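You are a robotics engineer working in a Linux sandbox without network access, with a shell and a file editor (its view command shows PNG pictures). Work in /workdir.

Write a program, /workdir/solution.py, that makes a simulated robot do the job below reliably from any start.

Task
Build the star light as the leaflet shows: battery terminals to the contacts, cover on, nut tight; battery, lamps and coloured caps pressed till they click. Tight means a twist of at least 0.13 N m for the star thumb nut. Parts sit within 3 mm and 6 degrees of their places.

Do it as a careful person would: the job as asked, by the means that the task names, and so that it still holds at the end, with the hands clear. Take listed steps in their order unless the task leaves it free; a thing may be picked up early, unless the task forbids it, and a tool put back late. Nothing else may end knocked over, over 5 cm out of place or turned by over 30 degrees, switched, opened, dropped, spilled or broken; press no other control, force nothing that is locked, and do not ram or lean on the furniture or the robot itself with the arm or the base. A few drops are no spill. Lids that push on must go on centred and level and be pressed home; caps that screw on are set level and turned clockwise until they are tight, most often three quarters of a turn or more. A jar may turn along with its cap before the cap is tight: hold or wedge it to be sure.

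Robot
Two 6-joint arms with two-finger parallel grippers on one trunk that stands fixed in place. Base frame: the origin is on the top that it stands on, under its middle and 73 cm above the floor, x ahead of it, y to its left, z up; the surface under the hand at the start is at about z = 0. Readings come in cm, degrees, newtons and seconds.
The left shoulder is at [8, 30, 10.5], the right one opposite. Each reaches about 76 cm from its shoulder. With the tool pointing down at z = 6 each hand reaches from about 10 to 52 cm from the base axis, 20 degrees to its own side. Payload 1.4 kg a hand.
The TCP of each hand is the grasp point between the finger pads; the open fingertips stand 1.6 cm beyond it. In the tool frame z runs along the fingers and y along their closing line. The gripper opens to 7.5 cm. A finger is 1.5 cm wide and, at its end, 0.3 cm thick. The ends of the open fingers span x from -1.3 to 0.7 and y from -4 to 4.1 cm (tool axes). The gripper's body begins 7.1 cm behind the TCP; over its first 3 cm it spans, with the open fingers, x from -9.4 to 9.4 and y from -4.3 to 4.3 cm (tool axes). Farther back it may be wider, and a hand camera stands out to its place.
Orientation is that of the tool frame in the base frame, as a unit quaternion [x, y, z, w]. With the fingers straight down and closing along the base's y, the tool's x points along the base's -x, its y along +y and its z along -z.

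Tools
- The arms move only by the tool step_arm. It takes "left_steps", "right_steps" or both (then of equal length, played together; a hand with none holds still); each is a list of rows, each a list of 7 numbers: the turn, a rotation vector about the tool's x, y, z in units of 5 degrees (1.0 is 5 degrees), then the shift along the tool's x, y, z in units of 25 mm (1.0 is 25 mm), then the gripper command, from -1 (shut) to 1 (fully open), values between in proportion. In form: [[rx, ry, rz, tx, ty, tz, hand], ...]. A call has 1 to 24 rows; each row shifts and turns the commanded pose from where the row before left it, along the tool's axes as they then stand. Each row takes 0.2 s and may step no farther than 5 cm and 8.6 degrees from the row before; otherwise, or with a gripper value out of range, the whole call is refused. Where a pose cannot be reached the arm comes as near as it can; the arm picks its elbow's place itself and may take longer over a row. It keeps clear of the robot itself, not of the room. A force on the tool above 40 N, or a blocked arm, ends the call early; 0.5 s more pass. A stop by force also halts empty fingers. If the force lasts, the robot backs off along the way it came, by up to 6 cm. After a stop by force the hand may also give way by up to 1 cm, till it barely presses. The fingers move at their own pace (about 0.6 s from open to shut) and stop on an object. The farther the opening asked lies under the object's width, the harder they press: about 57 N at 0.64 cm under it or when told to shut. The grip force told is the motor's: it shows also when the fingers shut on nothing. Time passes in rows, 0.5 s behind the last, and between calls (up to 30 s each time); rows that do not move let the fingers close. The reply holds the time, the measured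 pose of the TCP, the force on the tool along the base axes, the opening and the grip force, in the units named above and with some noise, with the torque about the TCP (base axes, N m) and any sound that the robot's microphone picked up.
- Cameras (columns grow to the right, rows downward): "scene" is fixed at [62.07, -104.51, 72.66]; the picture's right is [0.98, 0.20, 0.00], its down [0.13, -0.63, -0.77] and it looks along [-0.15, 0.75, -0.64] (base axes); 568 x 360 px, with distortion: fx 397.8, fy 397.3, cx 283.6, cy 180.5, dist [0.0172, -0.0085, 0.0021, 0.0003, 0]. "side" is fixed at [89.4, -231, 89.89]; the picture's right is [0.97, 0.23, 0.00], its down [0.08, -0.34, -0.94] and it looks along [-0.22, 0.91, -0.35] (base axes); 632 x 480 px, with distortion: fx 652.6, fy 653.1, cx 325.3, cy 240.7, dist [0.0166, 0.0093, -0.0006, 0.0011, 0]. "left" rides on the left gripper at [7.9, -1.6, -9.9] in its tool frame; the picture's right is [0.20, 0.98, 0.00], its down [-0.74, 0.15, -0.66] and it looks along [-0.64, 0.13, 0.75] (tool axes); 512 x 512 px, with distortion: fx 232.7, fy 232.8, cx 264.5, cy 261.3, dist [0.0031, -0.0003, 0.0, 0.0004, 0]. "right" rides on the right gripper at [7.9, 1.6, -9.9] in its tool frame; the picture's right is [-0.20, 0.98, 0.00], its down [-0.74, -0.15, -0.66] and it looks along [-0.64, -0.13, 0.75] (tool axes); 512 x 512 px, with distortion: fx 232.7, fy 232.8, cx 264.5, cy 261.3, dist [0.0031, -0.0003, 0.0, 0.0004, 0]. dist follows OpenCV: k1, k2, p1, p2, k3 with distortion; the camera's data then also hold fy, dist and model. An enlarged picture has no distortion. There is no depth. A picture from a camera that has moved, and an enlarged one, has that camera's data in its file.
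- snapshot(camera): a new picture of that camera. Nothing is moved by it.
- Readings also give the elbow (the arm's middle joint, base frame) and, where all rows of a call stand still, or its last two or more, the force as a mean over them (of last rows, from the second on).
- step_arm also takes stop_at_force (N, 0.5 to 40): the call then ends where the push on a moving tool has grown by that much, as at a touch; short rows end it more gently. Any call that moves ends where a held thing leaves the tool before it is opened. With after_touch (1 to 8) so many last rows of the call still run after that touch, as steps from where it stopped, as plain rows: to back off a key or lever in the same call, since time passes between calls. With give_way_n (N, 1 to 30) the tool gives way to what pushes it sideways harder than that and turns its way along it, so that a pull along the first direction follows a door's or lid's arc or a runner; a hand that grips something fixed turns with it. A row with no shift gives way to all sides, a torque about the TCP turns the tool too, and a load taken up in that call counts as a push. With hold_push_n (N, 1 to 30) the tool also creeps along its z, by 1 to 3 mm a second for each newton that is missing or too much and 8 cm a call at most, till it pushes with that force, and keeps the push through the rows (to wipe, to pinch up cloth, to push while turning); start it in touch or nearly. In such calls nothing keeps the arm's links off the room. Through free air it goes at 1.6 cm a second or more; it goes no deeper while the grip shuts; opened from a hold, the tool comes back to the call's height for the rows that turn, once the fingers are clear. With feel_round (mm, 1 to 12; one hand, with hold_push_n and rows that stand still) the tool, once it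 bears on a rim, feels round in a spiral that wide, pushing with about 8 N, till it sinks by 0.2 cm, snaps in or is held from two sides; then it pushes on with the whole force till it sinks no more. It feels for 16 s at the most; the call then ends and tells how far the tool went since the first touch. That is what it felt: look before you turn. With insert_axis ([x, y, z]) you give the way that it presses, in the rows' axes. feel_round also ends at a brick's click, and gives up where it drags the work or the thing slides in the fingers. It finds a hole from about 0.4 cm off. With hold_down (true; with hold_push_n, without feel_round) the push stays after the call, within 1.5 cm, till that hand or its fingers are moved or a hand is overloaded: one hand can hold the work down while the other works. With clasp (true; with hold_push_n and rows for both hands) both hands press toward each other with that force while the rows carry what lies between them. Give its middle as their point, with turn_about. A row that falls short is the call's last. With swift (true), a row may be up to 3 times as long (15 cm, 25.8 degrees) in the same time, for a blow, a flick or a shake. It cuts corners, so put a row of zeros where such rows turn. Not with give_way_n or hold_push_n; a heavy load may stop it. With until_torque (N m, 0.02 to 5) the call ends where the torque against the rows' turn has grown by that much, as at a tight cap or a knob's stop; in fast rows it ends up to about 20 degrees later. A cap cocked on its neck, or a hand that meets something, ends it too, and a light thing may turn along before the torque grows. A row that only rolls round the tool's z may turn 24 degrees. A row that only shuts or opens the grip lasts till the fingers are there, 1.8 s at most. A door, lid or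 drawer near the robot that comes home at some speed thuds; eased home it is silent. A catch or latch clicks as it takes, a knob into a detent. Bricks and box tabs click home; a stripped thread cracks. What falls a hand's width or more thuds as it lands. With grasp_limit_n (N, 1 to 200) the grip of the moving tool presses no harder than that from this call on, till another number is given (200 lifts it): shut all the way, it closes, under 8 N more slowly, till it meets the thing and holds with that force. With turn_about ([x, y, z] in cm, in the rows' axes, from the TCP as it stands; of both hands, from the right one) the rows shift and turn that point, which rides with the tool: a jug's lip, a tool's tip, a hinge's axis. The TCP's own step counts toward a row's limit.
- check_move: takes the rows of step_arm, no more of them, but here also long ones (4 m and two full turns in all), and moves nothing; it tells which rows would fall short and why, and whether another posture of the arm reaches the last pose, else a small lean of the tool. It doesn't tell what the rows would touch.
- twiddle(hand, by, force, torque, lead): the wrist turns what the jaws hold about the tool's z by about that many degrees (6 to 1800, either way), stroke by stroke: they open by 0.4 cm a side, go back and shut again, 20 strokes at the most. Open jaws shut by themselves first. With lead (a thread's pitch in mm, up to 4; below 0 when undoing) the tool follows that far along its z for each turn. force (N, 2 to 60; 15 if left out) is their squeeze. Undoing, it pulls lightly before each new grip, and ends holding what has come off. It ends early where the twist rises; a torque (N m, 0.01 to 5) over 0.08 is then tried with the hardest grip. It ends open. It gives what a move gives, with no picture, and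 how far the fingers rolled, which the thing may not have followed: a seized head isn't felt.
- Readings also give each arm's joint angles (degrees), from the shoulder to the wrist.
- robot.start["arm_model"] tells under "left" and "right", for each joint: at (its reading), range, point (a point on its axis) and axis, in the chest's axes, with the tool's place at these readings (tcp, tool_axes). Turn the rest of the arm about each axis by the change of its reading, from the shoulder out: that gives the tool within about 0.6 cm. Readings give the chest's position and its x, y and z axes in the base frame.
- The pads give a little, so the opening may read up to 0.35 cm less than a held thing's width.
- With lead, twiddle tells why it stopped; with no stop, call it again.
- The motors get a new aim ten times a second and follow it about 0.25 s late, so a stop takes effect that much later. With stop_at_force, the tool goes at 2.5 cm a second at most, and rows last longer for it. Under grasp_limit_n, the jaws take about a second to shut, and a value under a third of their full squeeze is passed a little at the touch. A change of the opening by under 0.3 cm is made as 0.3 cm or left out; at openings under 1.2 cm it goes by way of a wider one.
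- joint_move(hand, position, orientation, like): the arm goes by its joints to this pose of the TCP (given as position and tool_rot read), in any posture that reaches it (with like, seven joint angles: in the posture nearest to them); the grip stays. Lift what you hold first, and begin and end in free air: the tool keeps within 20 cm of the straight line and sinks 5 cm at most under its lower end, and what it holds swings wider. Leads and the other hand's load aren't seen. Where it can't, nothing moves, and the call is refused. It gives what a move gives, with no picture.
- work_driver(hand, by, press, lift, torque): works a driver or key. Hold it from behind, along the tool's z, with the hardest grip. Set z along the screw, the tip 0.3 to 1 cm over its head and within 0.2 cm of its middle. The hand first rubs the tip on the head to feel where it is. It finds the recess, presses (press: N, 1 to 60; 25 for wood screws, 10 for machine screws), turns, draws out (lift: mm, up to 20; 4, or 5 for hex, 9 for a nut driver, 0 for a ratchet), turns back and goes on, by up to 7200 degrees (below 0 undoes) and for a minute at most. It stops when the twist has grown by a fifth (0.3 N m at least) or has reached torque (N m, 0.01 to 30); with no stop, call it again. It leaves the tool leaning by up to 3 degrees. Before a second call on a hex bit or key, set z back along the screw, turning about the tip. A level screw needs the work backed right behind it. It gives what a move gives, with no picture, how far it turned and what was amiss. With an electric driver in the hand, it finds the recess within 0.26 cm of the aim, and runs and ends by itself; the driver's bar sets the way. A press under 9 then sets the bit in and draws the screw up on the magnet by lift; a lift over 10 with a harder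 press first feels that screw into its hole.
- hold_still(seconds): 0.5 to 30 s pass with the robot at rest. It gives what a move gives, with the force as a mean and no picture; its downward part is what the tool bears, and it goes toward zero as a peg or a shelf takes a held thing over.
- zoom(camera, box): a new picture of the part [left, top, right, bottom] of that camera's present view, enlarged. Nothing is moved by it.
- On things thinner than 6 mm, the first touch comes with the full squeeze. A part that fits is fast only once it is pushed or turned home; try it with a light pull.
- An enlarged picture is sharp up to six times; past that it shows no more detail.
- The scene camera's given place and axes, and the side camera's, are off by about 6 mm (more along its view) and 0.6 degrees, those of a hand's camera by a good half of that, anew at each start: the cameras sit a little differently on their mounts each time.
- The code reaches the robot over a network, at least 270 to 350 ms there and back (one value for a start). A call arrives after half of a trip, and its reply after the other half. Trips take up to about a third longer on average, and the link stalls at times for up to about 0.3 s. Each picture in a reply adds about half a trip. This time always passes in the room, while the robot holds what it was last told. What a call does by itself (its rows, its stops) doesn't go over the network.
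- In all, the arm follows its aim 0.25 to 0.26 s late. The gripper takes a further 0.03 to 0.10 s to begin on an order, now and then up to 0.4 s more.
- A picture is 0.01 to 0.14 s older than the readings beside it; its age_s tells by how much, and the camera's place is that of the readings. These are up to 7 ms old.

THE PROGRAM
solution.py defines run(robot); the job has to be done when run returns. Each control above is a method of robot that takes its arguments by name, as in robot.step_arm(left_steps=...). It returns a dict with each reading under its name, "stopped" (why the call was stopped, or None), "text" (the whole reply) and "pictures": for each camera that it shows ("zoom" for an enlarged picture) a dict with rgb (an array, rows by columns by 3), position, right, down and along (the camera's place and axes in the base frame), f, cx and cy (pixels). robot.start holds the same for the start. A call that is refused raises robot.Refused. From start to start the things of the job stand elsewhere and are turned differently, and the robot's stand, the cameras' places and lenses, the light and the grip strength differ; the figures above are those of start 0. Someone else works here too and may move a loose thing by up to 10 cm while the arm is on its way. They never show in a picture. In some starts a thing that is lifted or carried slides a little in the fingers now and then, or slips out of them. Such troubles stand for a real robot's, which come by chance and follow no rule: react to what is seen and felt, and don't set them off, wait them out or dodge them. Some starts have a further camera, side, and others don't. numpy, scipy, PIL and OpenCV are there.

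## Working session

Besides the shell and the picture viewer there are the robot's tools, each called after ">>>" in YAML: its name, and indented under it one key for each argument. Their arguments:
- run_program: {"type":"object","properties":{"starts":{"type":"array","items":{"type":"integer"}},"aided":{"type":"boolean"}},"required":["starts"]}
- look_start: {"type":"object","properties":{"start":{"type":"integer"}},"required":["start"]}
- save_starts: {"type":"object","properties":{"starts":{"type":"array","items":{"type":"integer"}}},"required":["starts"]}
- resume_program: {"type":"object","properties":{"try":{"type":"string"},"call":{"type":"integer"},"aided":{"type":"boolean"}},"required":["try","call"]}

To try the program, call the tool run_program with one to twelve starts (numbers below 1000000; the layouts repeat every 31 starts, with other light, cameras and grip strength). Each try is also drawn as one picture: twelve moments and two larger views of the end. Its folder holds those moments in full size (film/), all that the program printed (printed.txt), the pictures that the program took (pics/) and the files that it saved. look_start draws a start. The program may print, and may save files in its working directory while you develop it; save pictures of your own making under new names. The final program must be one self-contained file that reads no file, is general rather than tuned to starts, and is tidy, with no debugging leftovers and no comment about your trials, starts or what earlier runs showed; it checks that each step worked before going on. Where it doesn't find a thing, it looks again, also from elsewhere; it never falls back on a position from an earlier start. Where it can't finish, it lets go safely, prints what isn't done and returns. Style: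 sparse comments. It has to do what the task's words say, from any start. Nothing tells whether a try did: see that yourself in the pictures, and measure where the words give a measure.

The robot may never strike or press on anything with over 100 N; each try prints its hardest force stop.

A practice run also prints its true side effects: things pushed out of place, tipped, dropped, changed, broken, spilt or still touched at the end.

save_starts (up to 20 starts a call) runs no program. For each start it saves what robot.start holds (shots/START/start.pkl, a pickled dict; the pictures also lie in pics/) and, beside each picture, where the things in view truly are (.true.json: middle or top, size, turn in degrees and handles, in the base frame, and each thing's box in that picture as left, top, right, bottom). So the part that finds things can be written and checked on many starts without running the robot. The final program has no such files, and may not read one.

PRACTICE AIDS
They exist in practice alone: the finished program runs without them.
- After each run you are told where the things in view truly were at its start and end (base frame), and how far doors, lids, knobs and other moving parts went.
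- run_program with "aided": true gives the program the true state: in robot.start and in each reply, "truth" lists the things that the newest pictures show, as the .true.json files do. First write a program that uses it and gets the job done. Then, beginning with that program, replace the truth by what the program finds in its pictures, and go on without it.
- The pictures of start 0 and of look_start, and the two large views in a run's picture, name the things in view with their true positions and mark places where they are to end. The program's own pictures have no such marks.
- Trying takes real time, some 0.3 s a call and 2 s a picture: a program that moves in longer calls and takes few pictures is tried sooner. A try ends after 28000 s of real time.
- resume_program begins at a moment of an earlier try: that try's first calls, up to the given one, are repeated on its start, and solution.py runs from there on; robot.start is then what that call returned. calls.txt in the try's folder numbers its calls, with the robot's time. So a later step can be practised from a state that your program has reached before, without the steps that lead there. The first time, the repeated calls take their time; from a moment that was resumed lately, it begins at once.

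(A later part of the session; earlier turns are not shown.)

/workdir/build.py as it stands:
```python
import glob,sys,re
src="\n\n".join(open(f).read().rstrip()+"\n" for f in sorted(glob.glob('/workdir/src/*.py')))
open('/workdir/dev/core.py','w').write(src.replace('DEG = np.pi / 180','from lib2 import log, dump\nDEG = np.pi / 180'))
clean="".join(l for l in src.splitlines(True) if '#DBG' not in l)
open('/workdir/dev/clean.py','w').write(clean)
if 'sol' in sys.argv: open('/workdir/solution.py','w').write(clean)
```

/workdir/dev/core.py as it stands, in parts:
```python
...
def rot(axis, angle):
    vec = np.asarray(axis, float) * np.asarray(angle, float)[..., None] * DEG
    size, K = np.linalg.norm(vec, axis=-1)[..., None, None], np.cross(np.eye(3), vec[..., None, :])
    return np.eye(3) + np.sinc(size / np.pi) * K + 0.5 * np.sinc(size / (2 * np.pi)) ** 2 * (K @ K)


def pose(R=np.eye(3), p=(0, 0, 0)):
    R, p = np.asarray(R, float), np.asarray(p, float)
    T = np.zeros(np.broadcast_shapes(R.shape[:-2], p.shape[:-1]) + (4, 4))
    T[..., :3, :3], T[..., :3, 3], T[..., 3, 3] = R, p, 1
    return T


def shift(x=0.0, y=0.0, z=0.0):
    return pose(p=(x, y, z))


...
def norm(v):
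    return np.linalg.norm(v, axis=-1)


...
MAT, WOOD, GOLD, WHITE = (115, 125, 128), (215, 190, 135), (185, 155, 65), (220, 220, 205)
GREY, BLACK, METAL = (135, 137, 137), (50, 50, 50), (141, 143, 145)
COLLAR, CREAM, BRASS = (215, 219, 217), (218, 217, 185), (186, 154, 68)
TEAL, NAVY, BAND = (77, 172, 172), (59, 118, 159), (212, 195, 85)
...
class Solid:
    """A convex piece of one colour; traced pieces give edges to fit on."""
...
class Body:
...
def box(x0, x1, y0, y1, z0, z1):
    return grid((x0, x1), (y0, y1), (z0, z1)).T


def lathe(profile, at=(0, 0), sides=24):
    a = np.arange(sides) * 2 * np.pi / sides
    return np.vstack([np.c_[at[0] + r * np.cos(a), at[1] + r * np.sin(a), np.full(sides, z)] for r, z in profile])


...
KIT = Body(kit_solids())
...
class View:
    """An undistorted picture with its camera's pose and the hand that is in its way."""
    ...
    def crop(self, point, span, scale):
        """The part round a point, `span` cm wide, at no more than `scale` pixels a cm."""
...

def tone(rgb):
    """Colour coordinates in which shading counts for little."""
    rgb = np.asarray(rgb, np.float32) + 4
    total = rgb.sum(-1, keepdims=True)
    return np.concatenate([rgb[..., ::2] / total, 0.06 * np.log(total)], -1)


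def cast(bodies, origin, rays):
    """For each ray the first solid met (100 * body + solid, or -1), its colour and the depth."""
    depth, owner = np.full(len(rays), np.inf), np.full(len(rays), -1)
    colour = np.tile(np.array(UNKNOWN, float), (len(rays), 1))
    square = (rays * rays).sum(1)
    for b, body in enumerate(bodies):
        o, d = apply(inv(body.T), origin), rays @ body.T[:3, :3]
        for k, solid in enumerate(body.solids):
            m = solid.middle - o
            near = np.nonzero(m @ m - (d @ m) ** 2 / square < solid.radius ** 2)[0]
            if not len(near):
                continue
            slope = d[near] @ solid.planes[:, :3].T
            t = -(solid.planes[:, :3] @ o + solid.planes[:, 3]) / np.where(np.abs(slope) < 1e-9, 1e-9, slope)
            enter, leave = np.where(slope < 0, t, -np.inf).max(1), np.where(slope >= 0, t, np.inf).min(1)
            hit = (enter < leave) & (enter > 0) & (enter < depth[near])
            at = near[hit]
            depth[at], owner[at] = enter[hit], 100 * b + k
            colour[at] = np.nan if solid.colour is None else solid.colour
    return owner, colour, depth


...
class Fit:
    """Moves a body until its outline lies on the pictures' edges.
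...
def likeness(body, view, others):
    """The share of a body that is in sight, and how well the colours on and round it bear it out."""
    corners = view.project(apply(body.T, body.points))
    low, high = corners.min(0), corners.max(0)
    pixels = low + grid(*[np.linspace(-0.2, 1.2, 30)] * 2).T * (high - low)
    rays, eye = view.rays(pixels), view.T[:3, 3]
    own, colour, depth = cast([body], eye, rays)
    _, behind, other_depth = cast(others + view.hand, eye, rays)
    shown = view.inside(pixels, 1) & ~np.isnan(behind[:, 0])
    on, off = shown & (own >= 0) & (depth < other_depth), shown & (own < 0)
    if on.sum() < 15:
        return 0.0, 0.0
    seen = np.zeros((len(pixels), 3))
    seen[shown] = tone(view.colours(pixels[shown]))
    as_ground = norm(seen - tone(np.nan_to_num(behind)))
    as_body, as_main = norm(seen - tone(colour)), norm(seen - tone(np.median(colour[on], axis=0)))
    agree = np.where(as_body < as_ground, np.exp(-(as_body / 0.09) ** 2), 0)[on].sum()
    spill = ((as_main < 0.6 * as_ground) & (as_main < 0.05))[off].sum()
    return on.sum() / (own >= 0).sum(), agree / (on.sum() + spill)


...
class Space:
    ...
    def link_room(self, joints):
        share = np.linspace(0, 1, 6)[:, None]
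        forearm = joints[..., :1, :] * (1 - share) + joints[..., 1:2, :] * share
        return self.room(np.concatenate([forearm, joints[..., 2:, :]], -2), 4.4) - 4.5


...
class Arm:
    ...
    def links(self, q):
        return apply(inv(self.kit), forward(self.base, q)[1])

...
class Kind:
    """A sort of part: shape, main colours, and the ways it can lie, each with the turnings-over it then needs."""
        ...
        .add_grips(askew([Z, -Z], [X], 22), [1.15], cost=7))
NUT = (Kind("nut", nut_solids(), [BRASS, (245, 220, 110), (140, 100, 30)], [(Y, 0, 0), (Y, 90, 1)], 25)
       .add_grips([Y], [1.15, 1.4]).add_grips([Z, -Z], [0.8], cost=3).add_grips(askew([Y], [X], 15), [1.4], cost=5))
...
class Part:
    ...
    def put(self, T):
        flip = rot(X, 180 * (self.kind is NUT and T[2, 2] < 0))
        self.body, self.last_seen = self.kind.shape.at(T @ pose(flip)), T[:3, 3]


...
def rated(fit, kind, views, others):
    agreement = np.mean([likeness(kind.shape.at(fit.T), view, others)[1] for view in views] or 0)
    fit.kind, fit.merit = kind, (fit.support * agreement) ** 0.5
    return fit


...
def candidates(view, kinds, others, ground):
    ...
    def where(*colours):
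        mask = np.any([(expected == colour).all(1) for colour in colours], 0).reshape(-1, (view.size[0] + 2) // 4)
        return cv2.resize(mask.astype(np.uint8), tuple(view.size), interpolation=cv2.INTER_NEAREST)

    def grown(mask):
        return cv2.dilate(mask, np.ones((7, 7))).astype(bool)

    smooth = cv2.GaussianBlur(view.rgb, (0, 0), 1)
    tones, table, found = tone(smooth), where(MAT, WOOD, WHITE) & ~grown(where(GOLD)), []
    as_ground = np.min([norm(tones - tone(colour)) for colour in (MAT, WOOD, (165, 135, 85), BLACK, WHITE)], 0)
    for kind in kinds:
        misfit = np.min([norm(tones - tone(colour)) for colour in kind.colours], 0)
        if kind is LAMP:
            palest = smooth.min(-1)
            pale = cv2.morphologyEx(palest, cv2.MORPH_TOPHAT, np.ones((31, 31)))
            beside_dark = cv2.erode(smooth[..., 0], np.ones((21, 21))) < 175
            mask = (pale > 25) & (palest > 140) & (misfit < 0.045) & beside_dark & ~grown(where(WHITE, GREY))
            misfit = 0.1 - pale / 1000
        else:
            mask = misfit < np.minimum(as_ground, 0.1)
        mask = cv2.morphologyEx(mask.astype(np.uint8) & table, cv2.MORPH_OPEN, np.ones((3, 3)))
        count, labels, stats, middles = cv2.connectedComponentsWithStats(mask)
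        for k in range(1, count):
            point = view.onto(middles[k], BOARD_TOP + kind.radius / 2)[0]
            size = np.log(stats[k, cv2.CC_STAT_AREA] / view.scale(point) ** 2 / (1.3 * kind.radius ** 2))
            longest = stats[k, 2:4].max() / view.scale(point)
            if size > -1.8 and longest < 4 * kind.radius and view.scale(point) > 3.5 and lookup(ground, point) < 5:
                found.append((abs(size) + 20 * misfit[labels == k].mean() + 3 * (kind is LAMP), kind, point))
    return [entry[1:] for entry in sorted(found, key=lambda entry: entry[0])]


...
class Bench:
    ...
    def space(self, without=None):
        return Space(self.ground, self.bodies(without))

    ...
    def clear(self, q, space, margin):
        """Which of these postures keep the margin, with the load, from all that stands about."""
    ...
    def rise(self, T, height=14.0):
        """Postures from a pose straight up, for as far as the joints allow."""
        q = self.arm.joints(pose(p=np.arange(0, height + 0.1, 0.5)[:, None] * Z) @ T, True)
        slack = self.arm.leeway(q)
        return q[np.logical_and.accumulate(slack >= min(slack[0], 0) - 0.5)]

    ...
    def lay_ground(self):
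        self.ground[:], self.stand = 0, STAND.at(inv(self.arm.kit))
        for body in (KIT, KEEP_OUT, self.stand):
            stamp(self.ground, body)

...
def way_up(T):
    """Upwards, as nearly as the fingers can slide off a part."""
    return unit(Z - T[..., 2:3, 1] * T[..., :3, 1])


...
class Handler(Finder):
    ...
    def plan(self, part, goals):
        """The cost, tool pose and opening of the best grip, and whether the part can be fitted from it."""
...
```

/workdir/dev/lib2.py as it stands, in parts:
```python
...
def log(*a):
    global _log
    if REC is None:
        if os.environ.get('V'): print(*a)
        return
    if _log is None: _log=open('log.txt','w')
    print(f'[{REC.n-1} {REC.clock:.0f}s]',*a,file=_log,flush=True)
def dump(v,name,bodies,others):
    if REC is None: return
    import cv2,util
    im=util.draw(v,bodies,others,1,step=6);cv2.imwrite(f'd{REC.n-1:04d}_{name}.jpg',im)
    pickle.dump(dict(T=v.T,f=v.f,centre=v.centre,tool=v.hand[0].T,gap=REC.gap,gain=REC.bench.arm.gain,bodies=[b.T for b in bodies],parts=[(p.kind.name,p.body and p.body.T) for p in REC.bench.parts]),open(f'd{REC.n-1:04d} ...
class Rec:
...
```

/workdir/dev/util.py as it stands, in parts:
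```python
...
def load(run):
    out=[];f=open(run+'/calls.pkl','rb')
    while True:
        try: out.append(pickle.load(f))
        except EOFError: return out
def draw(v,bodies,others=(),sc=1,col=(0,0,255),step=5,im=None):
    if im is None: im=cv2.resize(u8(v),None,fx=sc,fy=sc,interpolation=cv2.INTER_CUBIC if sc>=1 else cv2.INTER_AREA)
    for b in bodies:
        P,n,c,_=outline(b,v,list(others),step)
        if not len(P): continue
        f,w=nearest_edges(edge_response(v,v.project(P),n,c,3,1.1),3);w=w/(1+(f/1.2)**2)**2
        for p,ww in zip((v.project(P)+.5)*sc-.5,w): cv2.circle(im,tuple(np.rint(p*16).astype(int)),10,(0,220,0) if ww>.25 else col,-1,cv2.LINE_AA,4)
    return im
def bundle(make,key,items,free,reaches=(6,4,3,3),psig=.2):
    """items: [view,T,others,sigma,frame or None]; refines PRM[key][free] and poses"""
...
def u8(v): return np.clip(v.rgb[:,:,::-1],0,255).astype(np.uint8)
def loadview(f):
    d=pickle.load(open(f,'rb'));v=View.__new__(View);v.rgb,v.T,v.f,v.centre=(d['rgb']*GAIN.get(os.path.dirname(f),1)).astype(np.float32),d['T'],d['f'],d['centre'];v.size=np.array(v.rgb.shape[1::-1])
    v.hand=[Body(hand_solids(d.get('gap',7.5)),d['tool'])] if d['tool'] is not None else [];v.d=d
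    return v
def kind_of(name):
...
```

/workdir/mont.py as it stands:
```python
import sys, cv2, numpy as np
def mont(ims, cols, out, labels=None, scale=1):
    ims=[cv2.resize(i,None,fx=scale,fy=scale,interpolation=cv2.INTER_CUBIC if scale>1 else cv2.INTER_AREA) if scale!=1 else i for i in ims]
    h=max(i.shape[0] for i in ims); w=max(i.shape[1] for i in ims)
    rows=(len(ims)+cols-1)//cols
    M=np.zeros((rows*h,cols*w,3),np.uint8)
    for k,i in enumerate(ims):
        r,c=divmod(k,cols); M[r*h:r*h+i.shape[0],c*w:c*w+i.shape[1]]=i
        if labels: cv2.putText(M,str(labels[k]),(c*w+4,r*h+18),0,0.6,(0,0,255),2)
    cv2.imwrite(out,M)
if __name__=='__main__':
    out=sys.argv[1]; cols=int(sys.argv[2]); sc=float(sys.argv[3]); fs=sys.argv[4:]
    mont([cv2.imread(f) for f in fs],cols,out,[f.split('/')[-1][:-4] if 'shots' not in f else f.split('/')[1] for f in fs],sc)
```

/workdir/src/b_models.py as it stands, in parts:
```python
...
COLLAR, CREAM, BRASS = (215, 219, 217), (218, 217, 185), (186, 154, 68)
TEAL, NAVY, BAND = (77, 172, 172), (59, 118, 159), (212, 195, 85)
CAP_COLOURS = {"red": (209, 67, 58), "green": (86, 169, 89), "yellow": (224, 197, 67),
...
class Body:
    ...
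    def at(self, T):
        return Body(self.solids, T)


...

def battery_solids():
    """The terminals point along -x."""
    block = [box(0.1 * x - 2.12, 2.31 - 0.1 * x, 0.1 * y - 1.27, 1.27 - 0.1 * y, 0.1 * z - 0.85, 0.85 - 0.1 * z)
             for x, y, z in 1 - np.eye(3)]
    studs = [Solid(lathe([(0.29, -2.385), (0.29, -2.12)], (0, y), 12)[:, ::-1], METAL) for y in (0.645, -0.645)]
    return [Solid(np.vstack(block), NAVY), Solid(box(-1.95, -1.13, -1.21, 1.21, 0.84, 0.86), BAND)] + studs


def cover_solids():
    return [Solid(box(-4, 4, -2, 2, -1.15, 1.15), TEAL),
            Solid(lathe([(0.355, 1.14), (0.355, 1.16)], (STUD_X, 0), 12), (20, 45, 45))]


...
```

```bash
cd /workdir && cat runs/010_start7/log.txt; echo; tail -22 runs/010_start12/log.txt | head -3;  grep -v "^\[[0-9]* [0-9]*s\] \(cand\|survey\)" runs/010_start20/log.txt | head -30; python3 mont.py /tmp/a.png 5 0.6 runs/010_start7/d0*.jpg
```

```text
[19 41s] survey [ 26.    -5.63 108.34  71.74  69.    77.2 ] ['battery', 'cover', 'nut', 'lamp', 'lamp', 'lamp', 'lamp', 'lamp', 'red cap', 'green cap', 'yellow cap', 'blue cap', 'pink cap']
[20 41s] cand cover [-32.32   1.73   3.21] cover 0.9 1
[21 41s] cand lamp [-37.54 -11.01   1.67] lamp 0.62 5
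[22 41s] cand battery [-24.91  -3.37   2.25] battery 0.34 1
[23 41s] cand lamp [-27.83  -7.58   1.67] lamp 0.74 4
[24 41s] cand lamp [-28.13 -13.98   1.67] lamp 0.84 3
[25 41s] cand lamp [-20.35  -8.93   1.67] lamp 0.75 2
[26 41s] cand lamp [-30.62   7.63   1.67] lamp 0.77 1
[28 58s] survey [-16.06  33.53  51.95  64.88  90.19  74.72] ['battery', 'nut', 'red cap', 'green cap', 'yellow cap', 'blue cap', 'pink cap']
[29 58s] cand blue cap [30.99  8.42  2.37] blue cap 0.76 1
[30 58s] cand yellow cap [24.72  4.45  2.37] yellow cap 0.75 1
[31 58s] cand red cap [33.68 -4.96  2.37] red cap 0.84 1
[32 58s] cand green cap [19.18 -1.57  2.37] green cap 0.87 1
[33 58s] cand pink cap [ 24.52 -10.09   2.37] pink cap 0.81 1
[35 71s] survey [-13.23  32.53  69.56  52.95  67.39  91.08] ['battery', 'nut']
[37 74s] survey [-26.68  19.78  72.19  58.32  90.25  74.71] ['battery', 'nut']
[39 78s] survey [35.26 21.89 92.35 58.91 47.68 68.37] ['battery', 'nut']
[40 78s] cand nut [-21.38 -14.05   1.59] nut 0.76 1
[42 84s] survey [ 51.89 -12.36  96.61  81.17  89.56  74.19] ['battery']
[43 84s] cand battery [-25.11  -3.46   2.25] battery 0.4 1
[45 89s] survey [ 51.82 -16.36 116.72  77.2   68.16  68.49] ['battery']
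[47 92s] survey [51.01 13.7  70.45 81.27 89.91 45.48] ['battery']
[48 92s] cand battery [-24.39  -3.57   2.25] battery 0.53 1
[48 92s] battery [22.45 -4.59  2.13]
[48 92s] cover [19.9   7.56  2.22]
[48 92s] nut [ 17.43 -12.89   1.87]
[48 92s] lamp [7.29 0.72 1.33]
[48 92s] lamp [17.02 -3.92  2.1 ]
[48 92s] lamp [12.14 -8.47  2.04]
[48 92s] lamp [ 21.67 -10.59   2.04]
[48 92s] lamp [26.02  8.8   1.99]
[48 92s] red cap [ 62.65 -45.83   2.33]
[48 92s] green cap [ 54.85 -33.57   2.72]
[48 92s] yellow cap [ 62.87 -33.19   2.62]
[48 92s] blue cap [ 70.28 -35.16   2.42]
[48 92s] pink cap [ 52.64 -43.32   2.77]
[48 92s] CHECKPOINT surveyed
[51 98s] confirm nut [np.float64(0.07), np.float64(0.08)] 0.06 [-0.14  0.09  0.39 -1.05  0.35  2.3 ] [-21.72 -13.59   1.83] [ 0.01 -0.02  1.  ]
[52 98s] confirm battery [np.float64(0.48), np.float64(0.49)] 0.49 [ 0.06  0.06 -0.01  0.22 -0.63  0.07] [-24.    -4.21   1.76] [0.02 0.   1.  ]
[52 98s] plan battery 0.0 open 4.140000000000001 width 2.54 True tool z [-0.    0.02 -1.  ] y [-1.   -0.07  0.  ] [-0.05  0.06  0.01 -0.22 -0.63 -0.07]
[53 104s]   lower 2.2 [0.21 0.07 2.13] [ 0.58  0.1  -0.59] [-0.2  0.6  0.6]
[54 105s]   lower 1.1 [-0.04 -0.06  1.13] [ 0.52 -0.06 -1.1 ] [ 0.1 -1.3  1.7]
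[55 106s]   lower 0.5 [-0.05  0.05  0.53] [ 0.57 -0.16 -1.1 ] [-0.2  0.2  1.6]
[56 107s]   at grip [ 0.05 -0.09 -0.06] [ 0.58  0.09 -0.95] [-0.4 -0.4  1.8]
[57 109s]   closed 2.54 2.54 32.8 [-0.   -0.04 -0.09]
[59 110s] in hand battery 0.3 0.29 [  0.27  -0.05  -0.7    1.86 -16.67   0.99] at [-0.17 -0.09  0.46] 2.52
[61 115s] in hand battery 0.38 0.39 [-0.42 -0.12  1.03 -1.51 17.82  0.18] at [-0.44 -0.2   1.53] 2.52
[61 115s] CHECKPOINT battery above

[34 60s] nut [ 20.1  -13.62   1.91]
[34 60s] lamp [30.12  5.16  1.85]
[34 60s] lamp [17.06 -8.13  1.99]
[34 54s] battery [21.14  7.35  3.02]
[34 54s] cover [20.05 -2.96  2.09]
[34 54s] nut [ 18.8  -13.1    1.74]
[34 54s] lamp [25.77  9.9   1.63]
[34 54s] lamp [28.88 -4.81  1.67]
[34 54s] lamp [ 13.35 -10.43   1.78]
[34 54s] lamp [16.59 -7.67  1.8 ]
[34 54s] lamp [ 39.69 -38.93   1.55]
[34 54s] red cap [ 63.23 -29.6    2.52]
[34 54s] green cap [ 73.72 -46.93   1.63]
[34 54s] yellow cap [ 71.73 -33.47   2.34]
[34 54s] blue cap [ 55.24 -43.9    2.71]
[34 54s] pink cap [ 47.23 -42.96   2.84]
[34 54s] CHECKPOINT surveyed
[37 68s] confirm battery [np.float64(0.61), np.float64(0.62)] 0.6 [ -2.35   0.58   0.51 -94.31  38.5   -8.34] [-34.7    4.73   1.65] [0.31 0.08 0.95]
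[37 68s] plan battery 5.8 open 4.140000000000001 width 2.54 True tool z [ 0.32  0.01 -0.95] y [-0.22 -0.97 -0.08] [ -0.66   1.71   2.94  51.63  39.52 -73.81]
```

View /tmp/a.png

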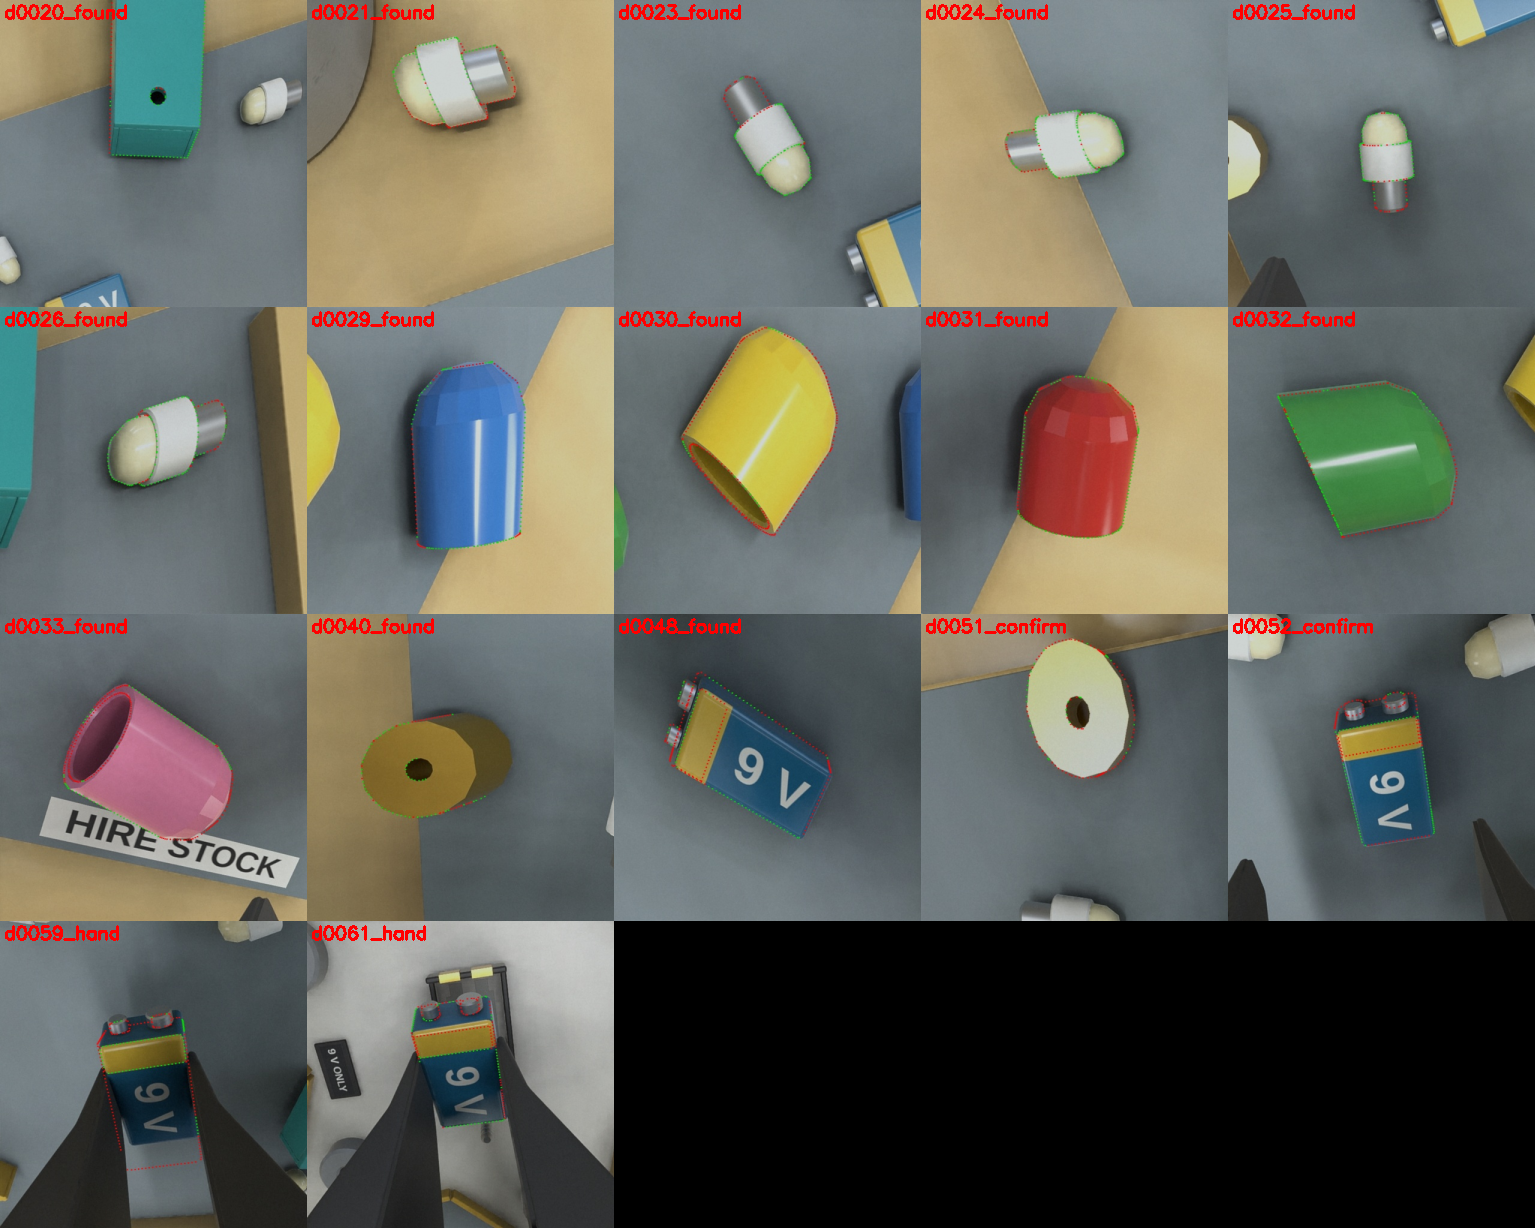

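```bash
cd /workdir && ls runs/010_start7/pics | tail -8; python3 mont.py /tmp/a.png 3 1 runs/010_start7/pics/052_zoom.png runs/010_start7/pics/059_zoom.png runs/010_start7/pics/022_zoom.png runs/010_start7/pics/061_zoom.png runs/010_start20/pics/037_zoom.png runs/010_start12/pics/044_zoom.png
```

```text
066_zoom.json
066_zoom.png
067_zoom.json
067_zoom.png
076_zoom.json
076_zoom.png
078_zoom.json
078_zoom.png[ WARN:0@0.014] global loadsave.cpp:275 findDecoder imread_('runs/010_start7/pics/059_zoom.png'): can't open/read file: check file path/integrity
[ WARN:0@0.015] global loadsave.cpp:275 findDecoder imread_('runs/010_start7/pics/022_zoom.png'): can't open/read file: check file path/integrity
[ WARN:0@0.015] global loadsave.cpp:275 findDecoder imread_('runs/010_start7/pics/061_zoom.png'): can't open/read file: check file path/integrity
Traceback (most recent call last):
  File "/workdir/mont.py", line 13, in <module>
    mont([cv2.imread(f) for f in fs],cols,out,[f.split('/')[-1][:-4] if 'shots' not in f else f.split('/')[1] for f in fs],sc)
    ~~~~^^^^^^^^^^^^^^^^^^^^^^^^^^^^^^^^^^^^^^^^^^^^^^^^^^^^^^^^^^^^^^^^^^^^^^^^^^^^^^^^^^^^^^^^^^^^^^^^^^^^^^^^^^^^^^^^^^^^^^
  File "/workdir/mont.py", line 4, in mont
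    h=max(i.shape[0] for i in ims); w=max(i.shape[1] for i in ims)
  File "/workdir/mont.py", line 4, in <genexpr>
    h=max(i.shape[0] for i in ims); w=max(i.shape[1] for i in ims)
          ^^^^^^^
AttributeError: 'NoneType' object has no attribute 'shape'
```

```bash
cd /workdir && tail -32 runs/010_start7/calls.txt | cut -c1-120; ls runs/010_start7/pics | grep png | tr '\n' ' '
```

```text
30 63.9 s zoom
31 65.2 s zoom
32 66.8 s zoom
33 68.1 s zoom
34 70.7 s step_arm
35 71.0 s snapshot
36 73.5 s step_arm
37 73.8 s snapshot
38 78.4 s step_arm
39 78.7 s snapshot
40 80.2 s zoom
41 84.2 s step_arm
42 84.5 s snapshot
43 86.0 s zoom
44 88.8 s step_arm
45 89.1 s snapshot
46 91.8 s step_arm
47 92.1 s snapshot
48 93.5 s zoom
49 98.1 s step_arm
50 98.4 s snapshot
51 98.9 s zoom
52 100.5 s zoom
53 103.7 s step_arm
54 105.0 s step_arm
55 106.1 s step_arm
56 107.1 s step_arm
57 108.7 s step_arm
58 110.3 s step_arm
59 110.7 s zoom
60 115.1 s step_arm
61 115.4 s zoom
000_left.png 000_right.png 000_scene.png 000_side.png 005_scene.png 008_right.png 012_right.png 015_right.png 018_right.png 020_right.png 023_right.png 025_right.png 026_zoom.png 027_zoom.png 029_zoom.png 030_zoom.png 031_zoom.png 032_zoom.png 034_zoom.png 037_right.png 038_zoom.png 039_zoom.png 041_zoom.png 042_zoom.png 043_zoom.png 046_right.png 048_right.png 051_right.png 052_zoom.png 055_right.png 056_zoom.png 058_right.png 061_right.png 062_zoom.png 065_right.png 066_zoom.png 067_zoom.png 076_zoom.png 078_zoom.png 
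```

```bash
cd /workdir && python3 - <<'E'
s=open('dev/lib2.py').read()
s=s.replace("pickle.dump(dict(T=v.T,f=v.f,centre=v.centre,tool=v.hand[0].T,","pickle.dump(dict(png=cv2.imencode('.png',util.u8(v))[1],T=v.T,f=v.f,centre=v.centre,tool=v.hand[0].T,")
open('dev/lib2.py','w').write(s)
s=open('dev/util.py').read()
s=s.replace("v=View.__new__(View);v.rgb","v=View.__new__(View)\n    if 'png' in d: d['rgb']=cv2.imdecode(d['png'],1)[:,:,::-1]\n    v.rgb")
open('dev/util.py','w').write(s)
E
ls runs/010_start20/pics | tail -4; ls runs/010_start12/pics | tail -8;  python3 mont.py /tmp/a.png 3 1 runs/010_start7/pics/{067,076,078,029,056}_zoom.png $(ls runs/010_start20/pics/*zoom.png | tail -1)
```

```text
046_right.json
046_right.png
047_zoom.json
047_zoom.png
048_right.json
048_right.png
049_zoom.json
049_zoom.png
058_zoom.json
058_zoom.png
060_zoom.json
060_zoom.png
```

View /tmp/a.png

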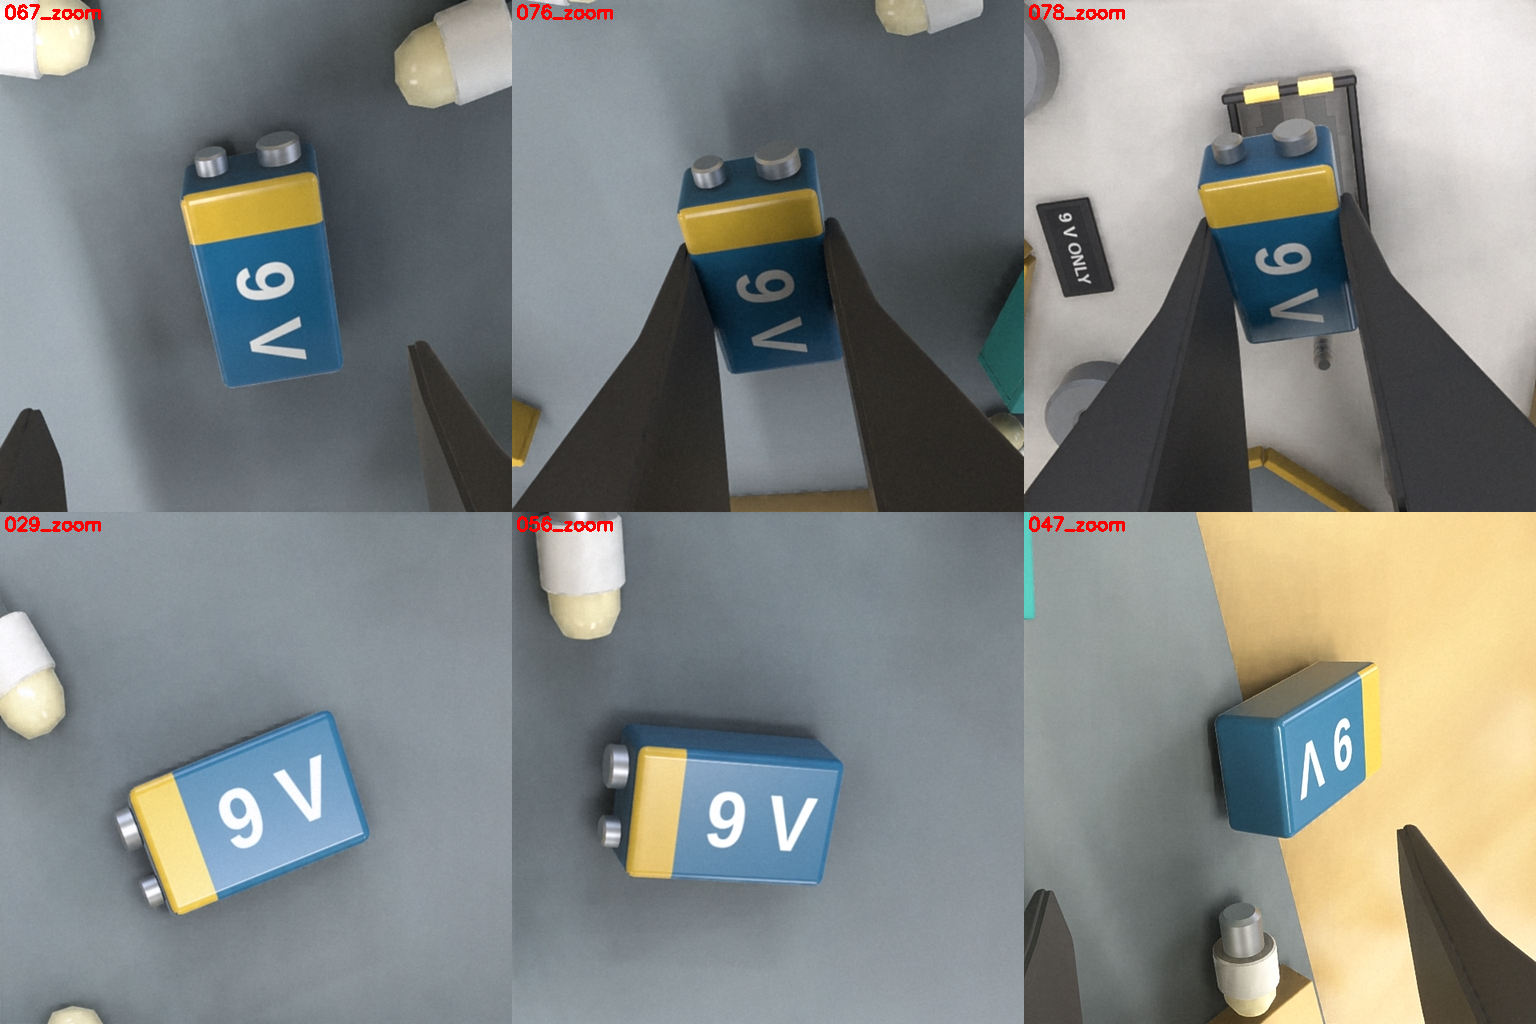

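```bash
cd /workdir && export OMP_NUM_THREADS=1 && python3 - <<'E'
s=open('src/c_vision.py').read()
a=s.index('def tone(');b=s.index('def cast(')
s=s[:a]+'''def tone(rgb):
    """Colour coordinates in which shading counts for little: hue and saturation as a vector, and brightness."""
    rgb = np.asarray(rgb, np.float32) + 4
    total = rgb.sum(-1, keepdims=True)
    return np.concatenate([rgb[..., ::2] / total - 1 / 3, 0.06 * np.log(total)], -1)


def misfit(tones, colour, palest=0.45, deepest=1.6):
    """How far some tones lie from a colour that gloss may pale and shade may deepen."""
    own = tone(colour)
    hue = own[..., :2]
    depth = np.clip((tones[..., :2] * hue).sum(-1) / ((hue * hue).sum(-1) + 1e-6), palest, deepest)
    return np.hypot(norm(tones[..., :2] - depth[..., None] * hue), tones[..., 2] - own[..., 2])


'''+s[b:]
s=s.replace('''    as_ground = norm(seen - tone(np.nan_to_num(behind)))
    as_body, as_main = norm(seen - tone(colour)), norm(seen - tone(np.median(colour[on], axis=0)))
    agree = np.where(as_body < as_ground, np.exp(-(as_body / 0.09) ** 2), 0)[on].sum()
''','''    as_ground = misfit(seen, np.nan_to_num(behind), 0.8, 1.25)
    as_body, as_main = misfit(seen, colour), misfit(seen, np.median(colour[on], axis=0), 0.7)
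    agree = np.where(as_body < as_ground, np.exp(-(as_body / 0.08) ** 2), 0)[on].sum()
''')
open('src/c_vision.py','w').write(s)
s=open('src/f_parts.py').read()
s=s.replace('''    as_ground = np.min([norm(tones - tone(colour)) for colour in (MAT, WOOD, (165, 135, 85), BLACK, WHITE)], 0)
''','''    as_ground = np.min([misfit(tones, colour, 0.8, 1.25) for colour in (MAT, WOOD, BLACK, WHITE)], 0)
    on_mat = cv2.erode(where(MAT), np.ones((5, 5))).astype(bool)
    as_ground[on_mat] = misfit(tones[on_mat], MAT) + 0.02
''')
s=s.replace("        misfit = np.min([norm(tones - tone(colour)) for colour in kind.colours], 0)\n","        off = np.min([misfit(tones, colour) for colour in kind.colours], 0)\n")
s=s.replace("(misfit < 0.045)","(off < 0.04)").replace("misfit = 0.1 - pale / 1000","off = 0.1 - pale / 1000").replace("mask = misfit < np.minimum(as_ground, 0.1)","mask = off < np.minimum(as_ground, 0.07)").replace("20 * misfit[labels","30 * off[labels")
s=s.replace("[BRASS, (245, 220, 110), (140, 100, 30)]","[BRASS, (245, 235, 140)]")
open('src/f_parts.py','w').write(s)
E
python3 build.py && cat > dev/t22.py <<'E'
from util import *
import core
def bat():
    a=core.PRM['b']
    def block(x1,grow=0):
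        return np.vstack([box(a[0]+a[10]*x-grow,x1-a[10]*x*(x1>0),a[10]*y-a[3]-grow,a[3]+grow-a[10]*y,a[10]*z-a[4],a[4]+grow-a[10]*z) for x,y,z in 1-np.eye(3)])
    band=block(a[1],.005);band=band[band[:,2]>0]
    studs=[Solid(lathe([(r,a[7]),(r,a[0])],(0,y),12)[:,::-1],METAL) for r,y in ((a[6],a[5]),(a[8],-a[9]))]
    return [Solid(block(a[2]),NAVY),Solid(band,BAND)]+studs
core.PRM={'b':[-2.12,-1.13,2.31,1.27,.85,.62,.42,-2.42,.3,.65,.1]}
items=[]
for f,k,T in pickle.load(open('t16.pkl','rb')):
    if k=='battery' and 'start3' not in f: items.append([loadview(f),T,[KIT],[.3,.3,.05,1,1,5],None])
def mk(run,n,pic):
    f=glob.glob(f'/workdir/runs/{run}/d{n:04d}*.pkl')[0];d=pickle.load(open(f,'rb'));d['rgb']=np.clip(cv2.imread(f'/workdir/runs/{run}/pics/{pic:03d}_zoom.png')[:,:,::-1]*d['gain'],0,255)
    pickle.dump(d,open(f,'wb'));return loadview(f)
print([f[-22:] for f in sorted(glob.glob('/workdir/runs/010_start12/d*.pkl'))][-4:])
for run,n,pic in (('010_start7',48,62),('010_start7',52,67),('010_start12',37,49),('010_start20',37,47)):
    v=mk(run,n,pic);items.append([v,v.d['bodies'][0],[KIT],[.3,.3,.05,1,1,5] if '20' not in run else [.3,.3,.2,5,5,5],None])
for run,n,pic in (('010_start7',59,76),('010_start7',61,78),('010_start12',44,58),('010_start12',46,60)):
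    v=mk(run,n,pic);T=v.hand[0].T@shift(z=1.35)@pose(rot(X,180));T=T if (T[:3,0]@v.d['bodies'][0][:3,0])>0 else T@pose(rot(Z,180))
    T=T@shift(x=-.1)
    items.append([v,T,[KIT],[.3,.3,.1,2,2,2],None])
for it in items:
    it[0]=it[0].crop(it[1][:3,3],9,40);it[1]=Fit(Body(bat(),it[1]),[it[0]],[KIT],it[3],reaches=(16,10,6,4),step=4).T
bundle(bat,'b',items,[0,1,3,4,5,6,7,8,9,10],(6,5,4,3,3))
ims=[draw(it[0],[Body(bat(),it[1])],[KIT],1,step=5) for it in items]
print([round(rated(Fit(Body(bat(),it[1]),[it[0]],[KIT],it[3],reaches=(3,),step=4),Kind('b',bat(),[],[],1),[it[0]],[KIT]).merit,2) for it in items])
mont(ims,4,'/tmp/a.png',['']*len(ims),1)
E
cd dev && python3 t22.py
```

```text
['tart12/d0034_found.pkl', 'rt12/d0037_confirm.pkl', 'start12/d0044_hand.pkl', 'start12/d0046_hand.pkl']
b [-2.087, -1.133, 2.31, 1.269, 0.86, 0.64, 0.4, -2.469, 0.301, 0.648, 0.111] support 0.52
[np.float64(0.67), np.float64(0.76), np.float64(0.69), np.float64(0.66), np.float64(0.68), np.float64(0.66), np.float64(0.65), np.float64(0.44), np.float64(0.62), np.float64(0.53), np.float64(0.65)]
```

View /tmp/a.png

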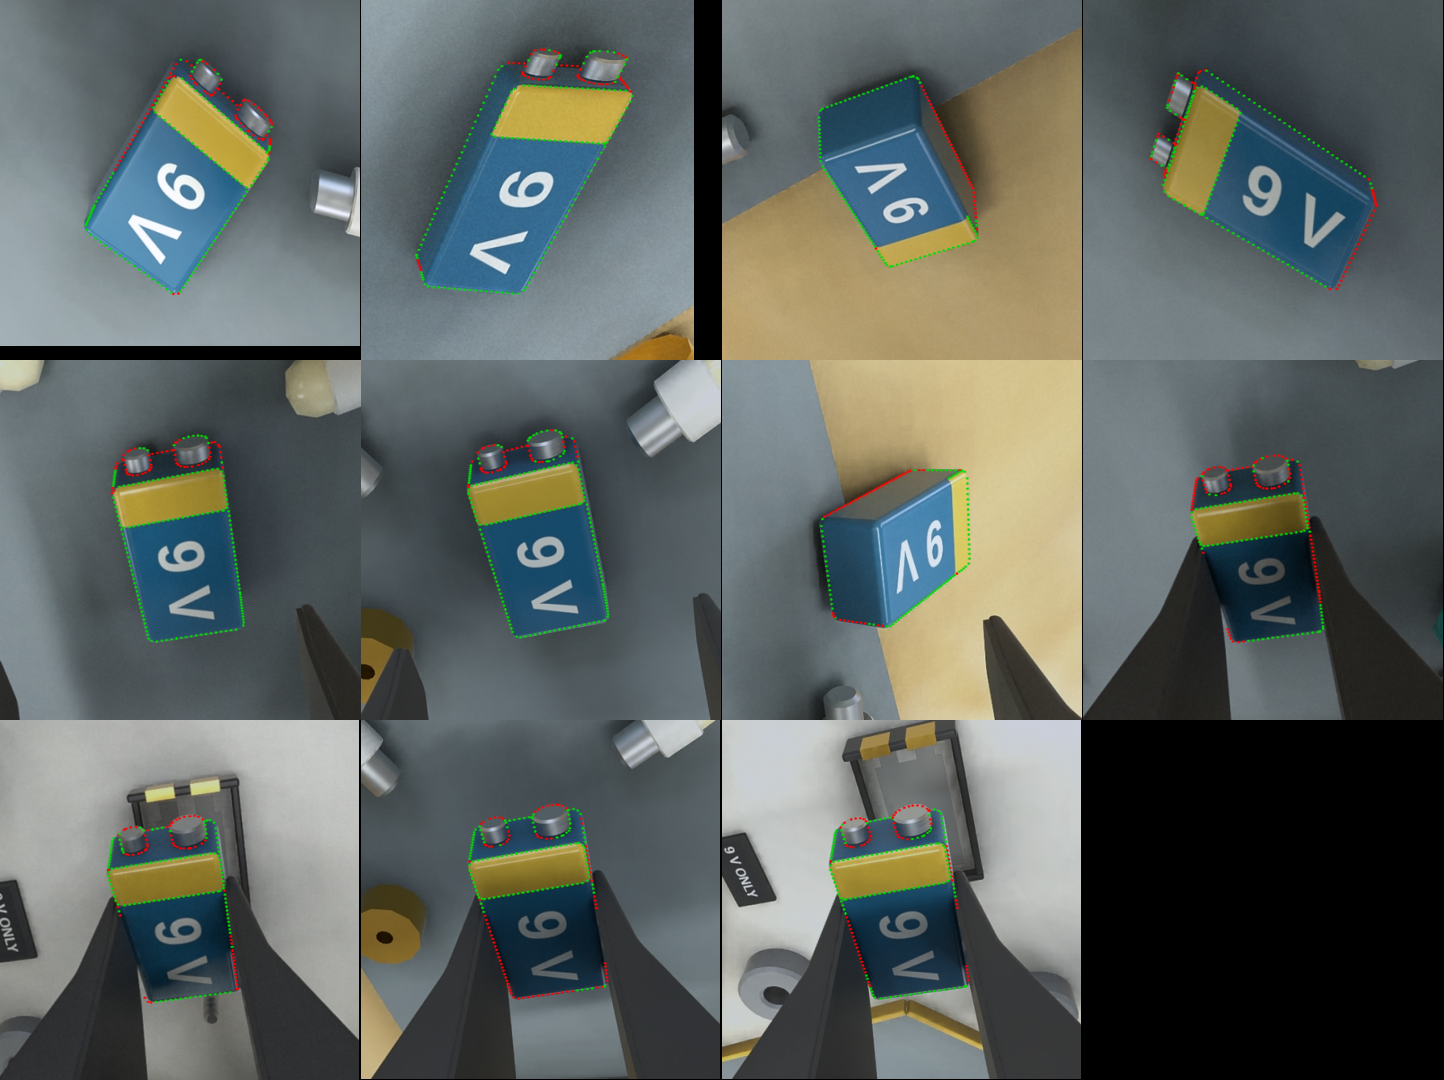

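```bash
cd /workdir && export OMP_NUM_THREADS=1 && python3 - <<'E'
s=open('src/b_models.py').read()
a=s.index('def battery_solids');b=s.index('def cover_solids')
s=s[:a]+'''def battery_solids():
    """The terminals point along -x."""
    block = np.vstack([box(0.11 * x - 2.0, 2.39 - 0.11 * x, 0.11 * y - 1.27, 1.27 - 0.11 * y, 0.11 * z - 0.86,
                           0.86 - 0.11 * z) for x, y, z in 1 - np.eye(3)])
    band = np.minimum(block[block[:, 2] > 0] * 1.004, (-1.05, 2, 2))
    studs = [Solid(lathe([(r, -2.39), (r, -2)], (0, y), 12)[:, ::-1], METAL) for r, y in ((0.4, 0.64), (0.3, -0.645))]
    return [Solid(block, NAVY), Solid(band, BAND)] + studs


'''+s[b:]
s=s.replace("(59, 118, 159), (212, 195, 85)","(45, 105, 148), (210, 180, 65)")
open('src/b_models.py','w').write(s)
E
python3 build.py && cat > dev/off.py <<'E'
"""offline: restore a checkpoint"""
from util import *
import lib2
def offline(path,n=None,cls=None):
    st=pickle.load(open(path,'rb'))
    class R: start=st['start']
    b=(cls or Handler)(R);vars(b.arm).update(st['arm'])
    for p,d in zip(b.parts,st['parts']):
        vars(p).update(d);p.body=None if d['body'] is None else p.kind.shape.at(d['body'])
    b.held=None if st['held'] is None else b.parts[st['held']];b.perches=st['perches'];b.lookouts=st['lookouts'];b.lay_ground()
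    if n is not None:
        b.arm.reply=[c[3] for c in load(os.path.dirname(path)) if c[0]<=n and 'right_position' in c[3]][-1]
    return b
E
cd dev && python3 - <<'E'
from off import *
b=offline('/workdir/runs/010_start20/cp34.pkl',37);p=b.parts[0];p.put(pickle.load(open('/workdir/runs/010_start20/d0037_confirm.pkl','rb'))['bodies'][0])
c,T,o,w,d=b.plan(p,[shift(-.95,0,3.2)]);b.arm.opening=5.6
T=pose(p=5.5*way_up(T))@T
for X_ in (b.arm.T,T):
    r=b.rise(X_);print(X_[:3,3],X_[:3,2],X_[:3,0],r[0],len(r),b.clear(r,b.space(),1.5)*1,b.clear(r,b.space(),.6)*1,b.space().link_room(b.arm.links(r))[:3])
E
```

```text
[-28.44   3.49   6.44] [-0.63  0.03 -0.78] [-0.06 -1.    0.02] [45.66 32.27 85.86 59.81 50.74  6.12] 25 [1 1 1 1 1 1 1 1 1 1 1 1 1 1 1 1 1 1 1 1 1 1 1 1 1] [1 1 1 1 1 1 1 1 1 1 1 1 1 1 1 1 1 1 1 1 1 1 1 1 1] [11.73 12.23 12.73]
[-35.22   4.28   8.36] [ 0.32  0.01 -0.95] [ 0.92 -0.24  0.31] [ 80.29  57.72  33.62 100.01 104.89 -39.29] 1 [0] [0] [16.23]
```

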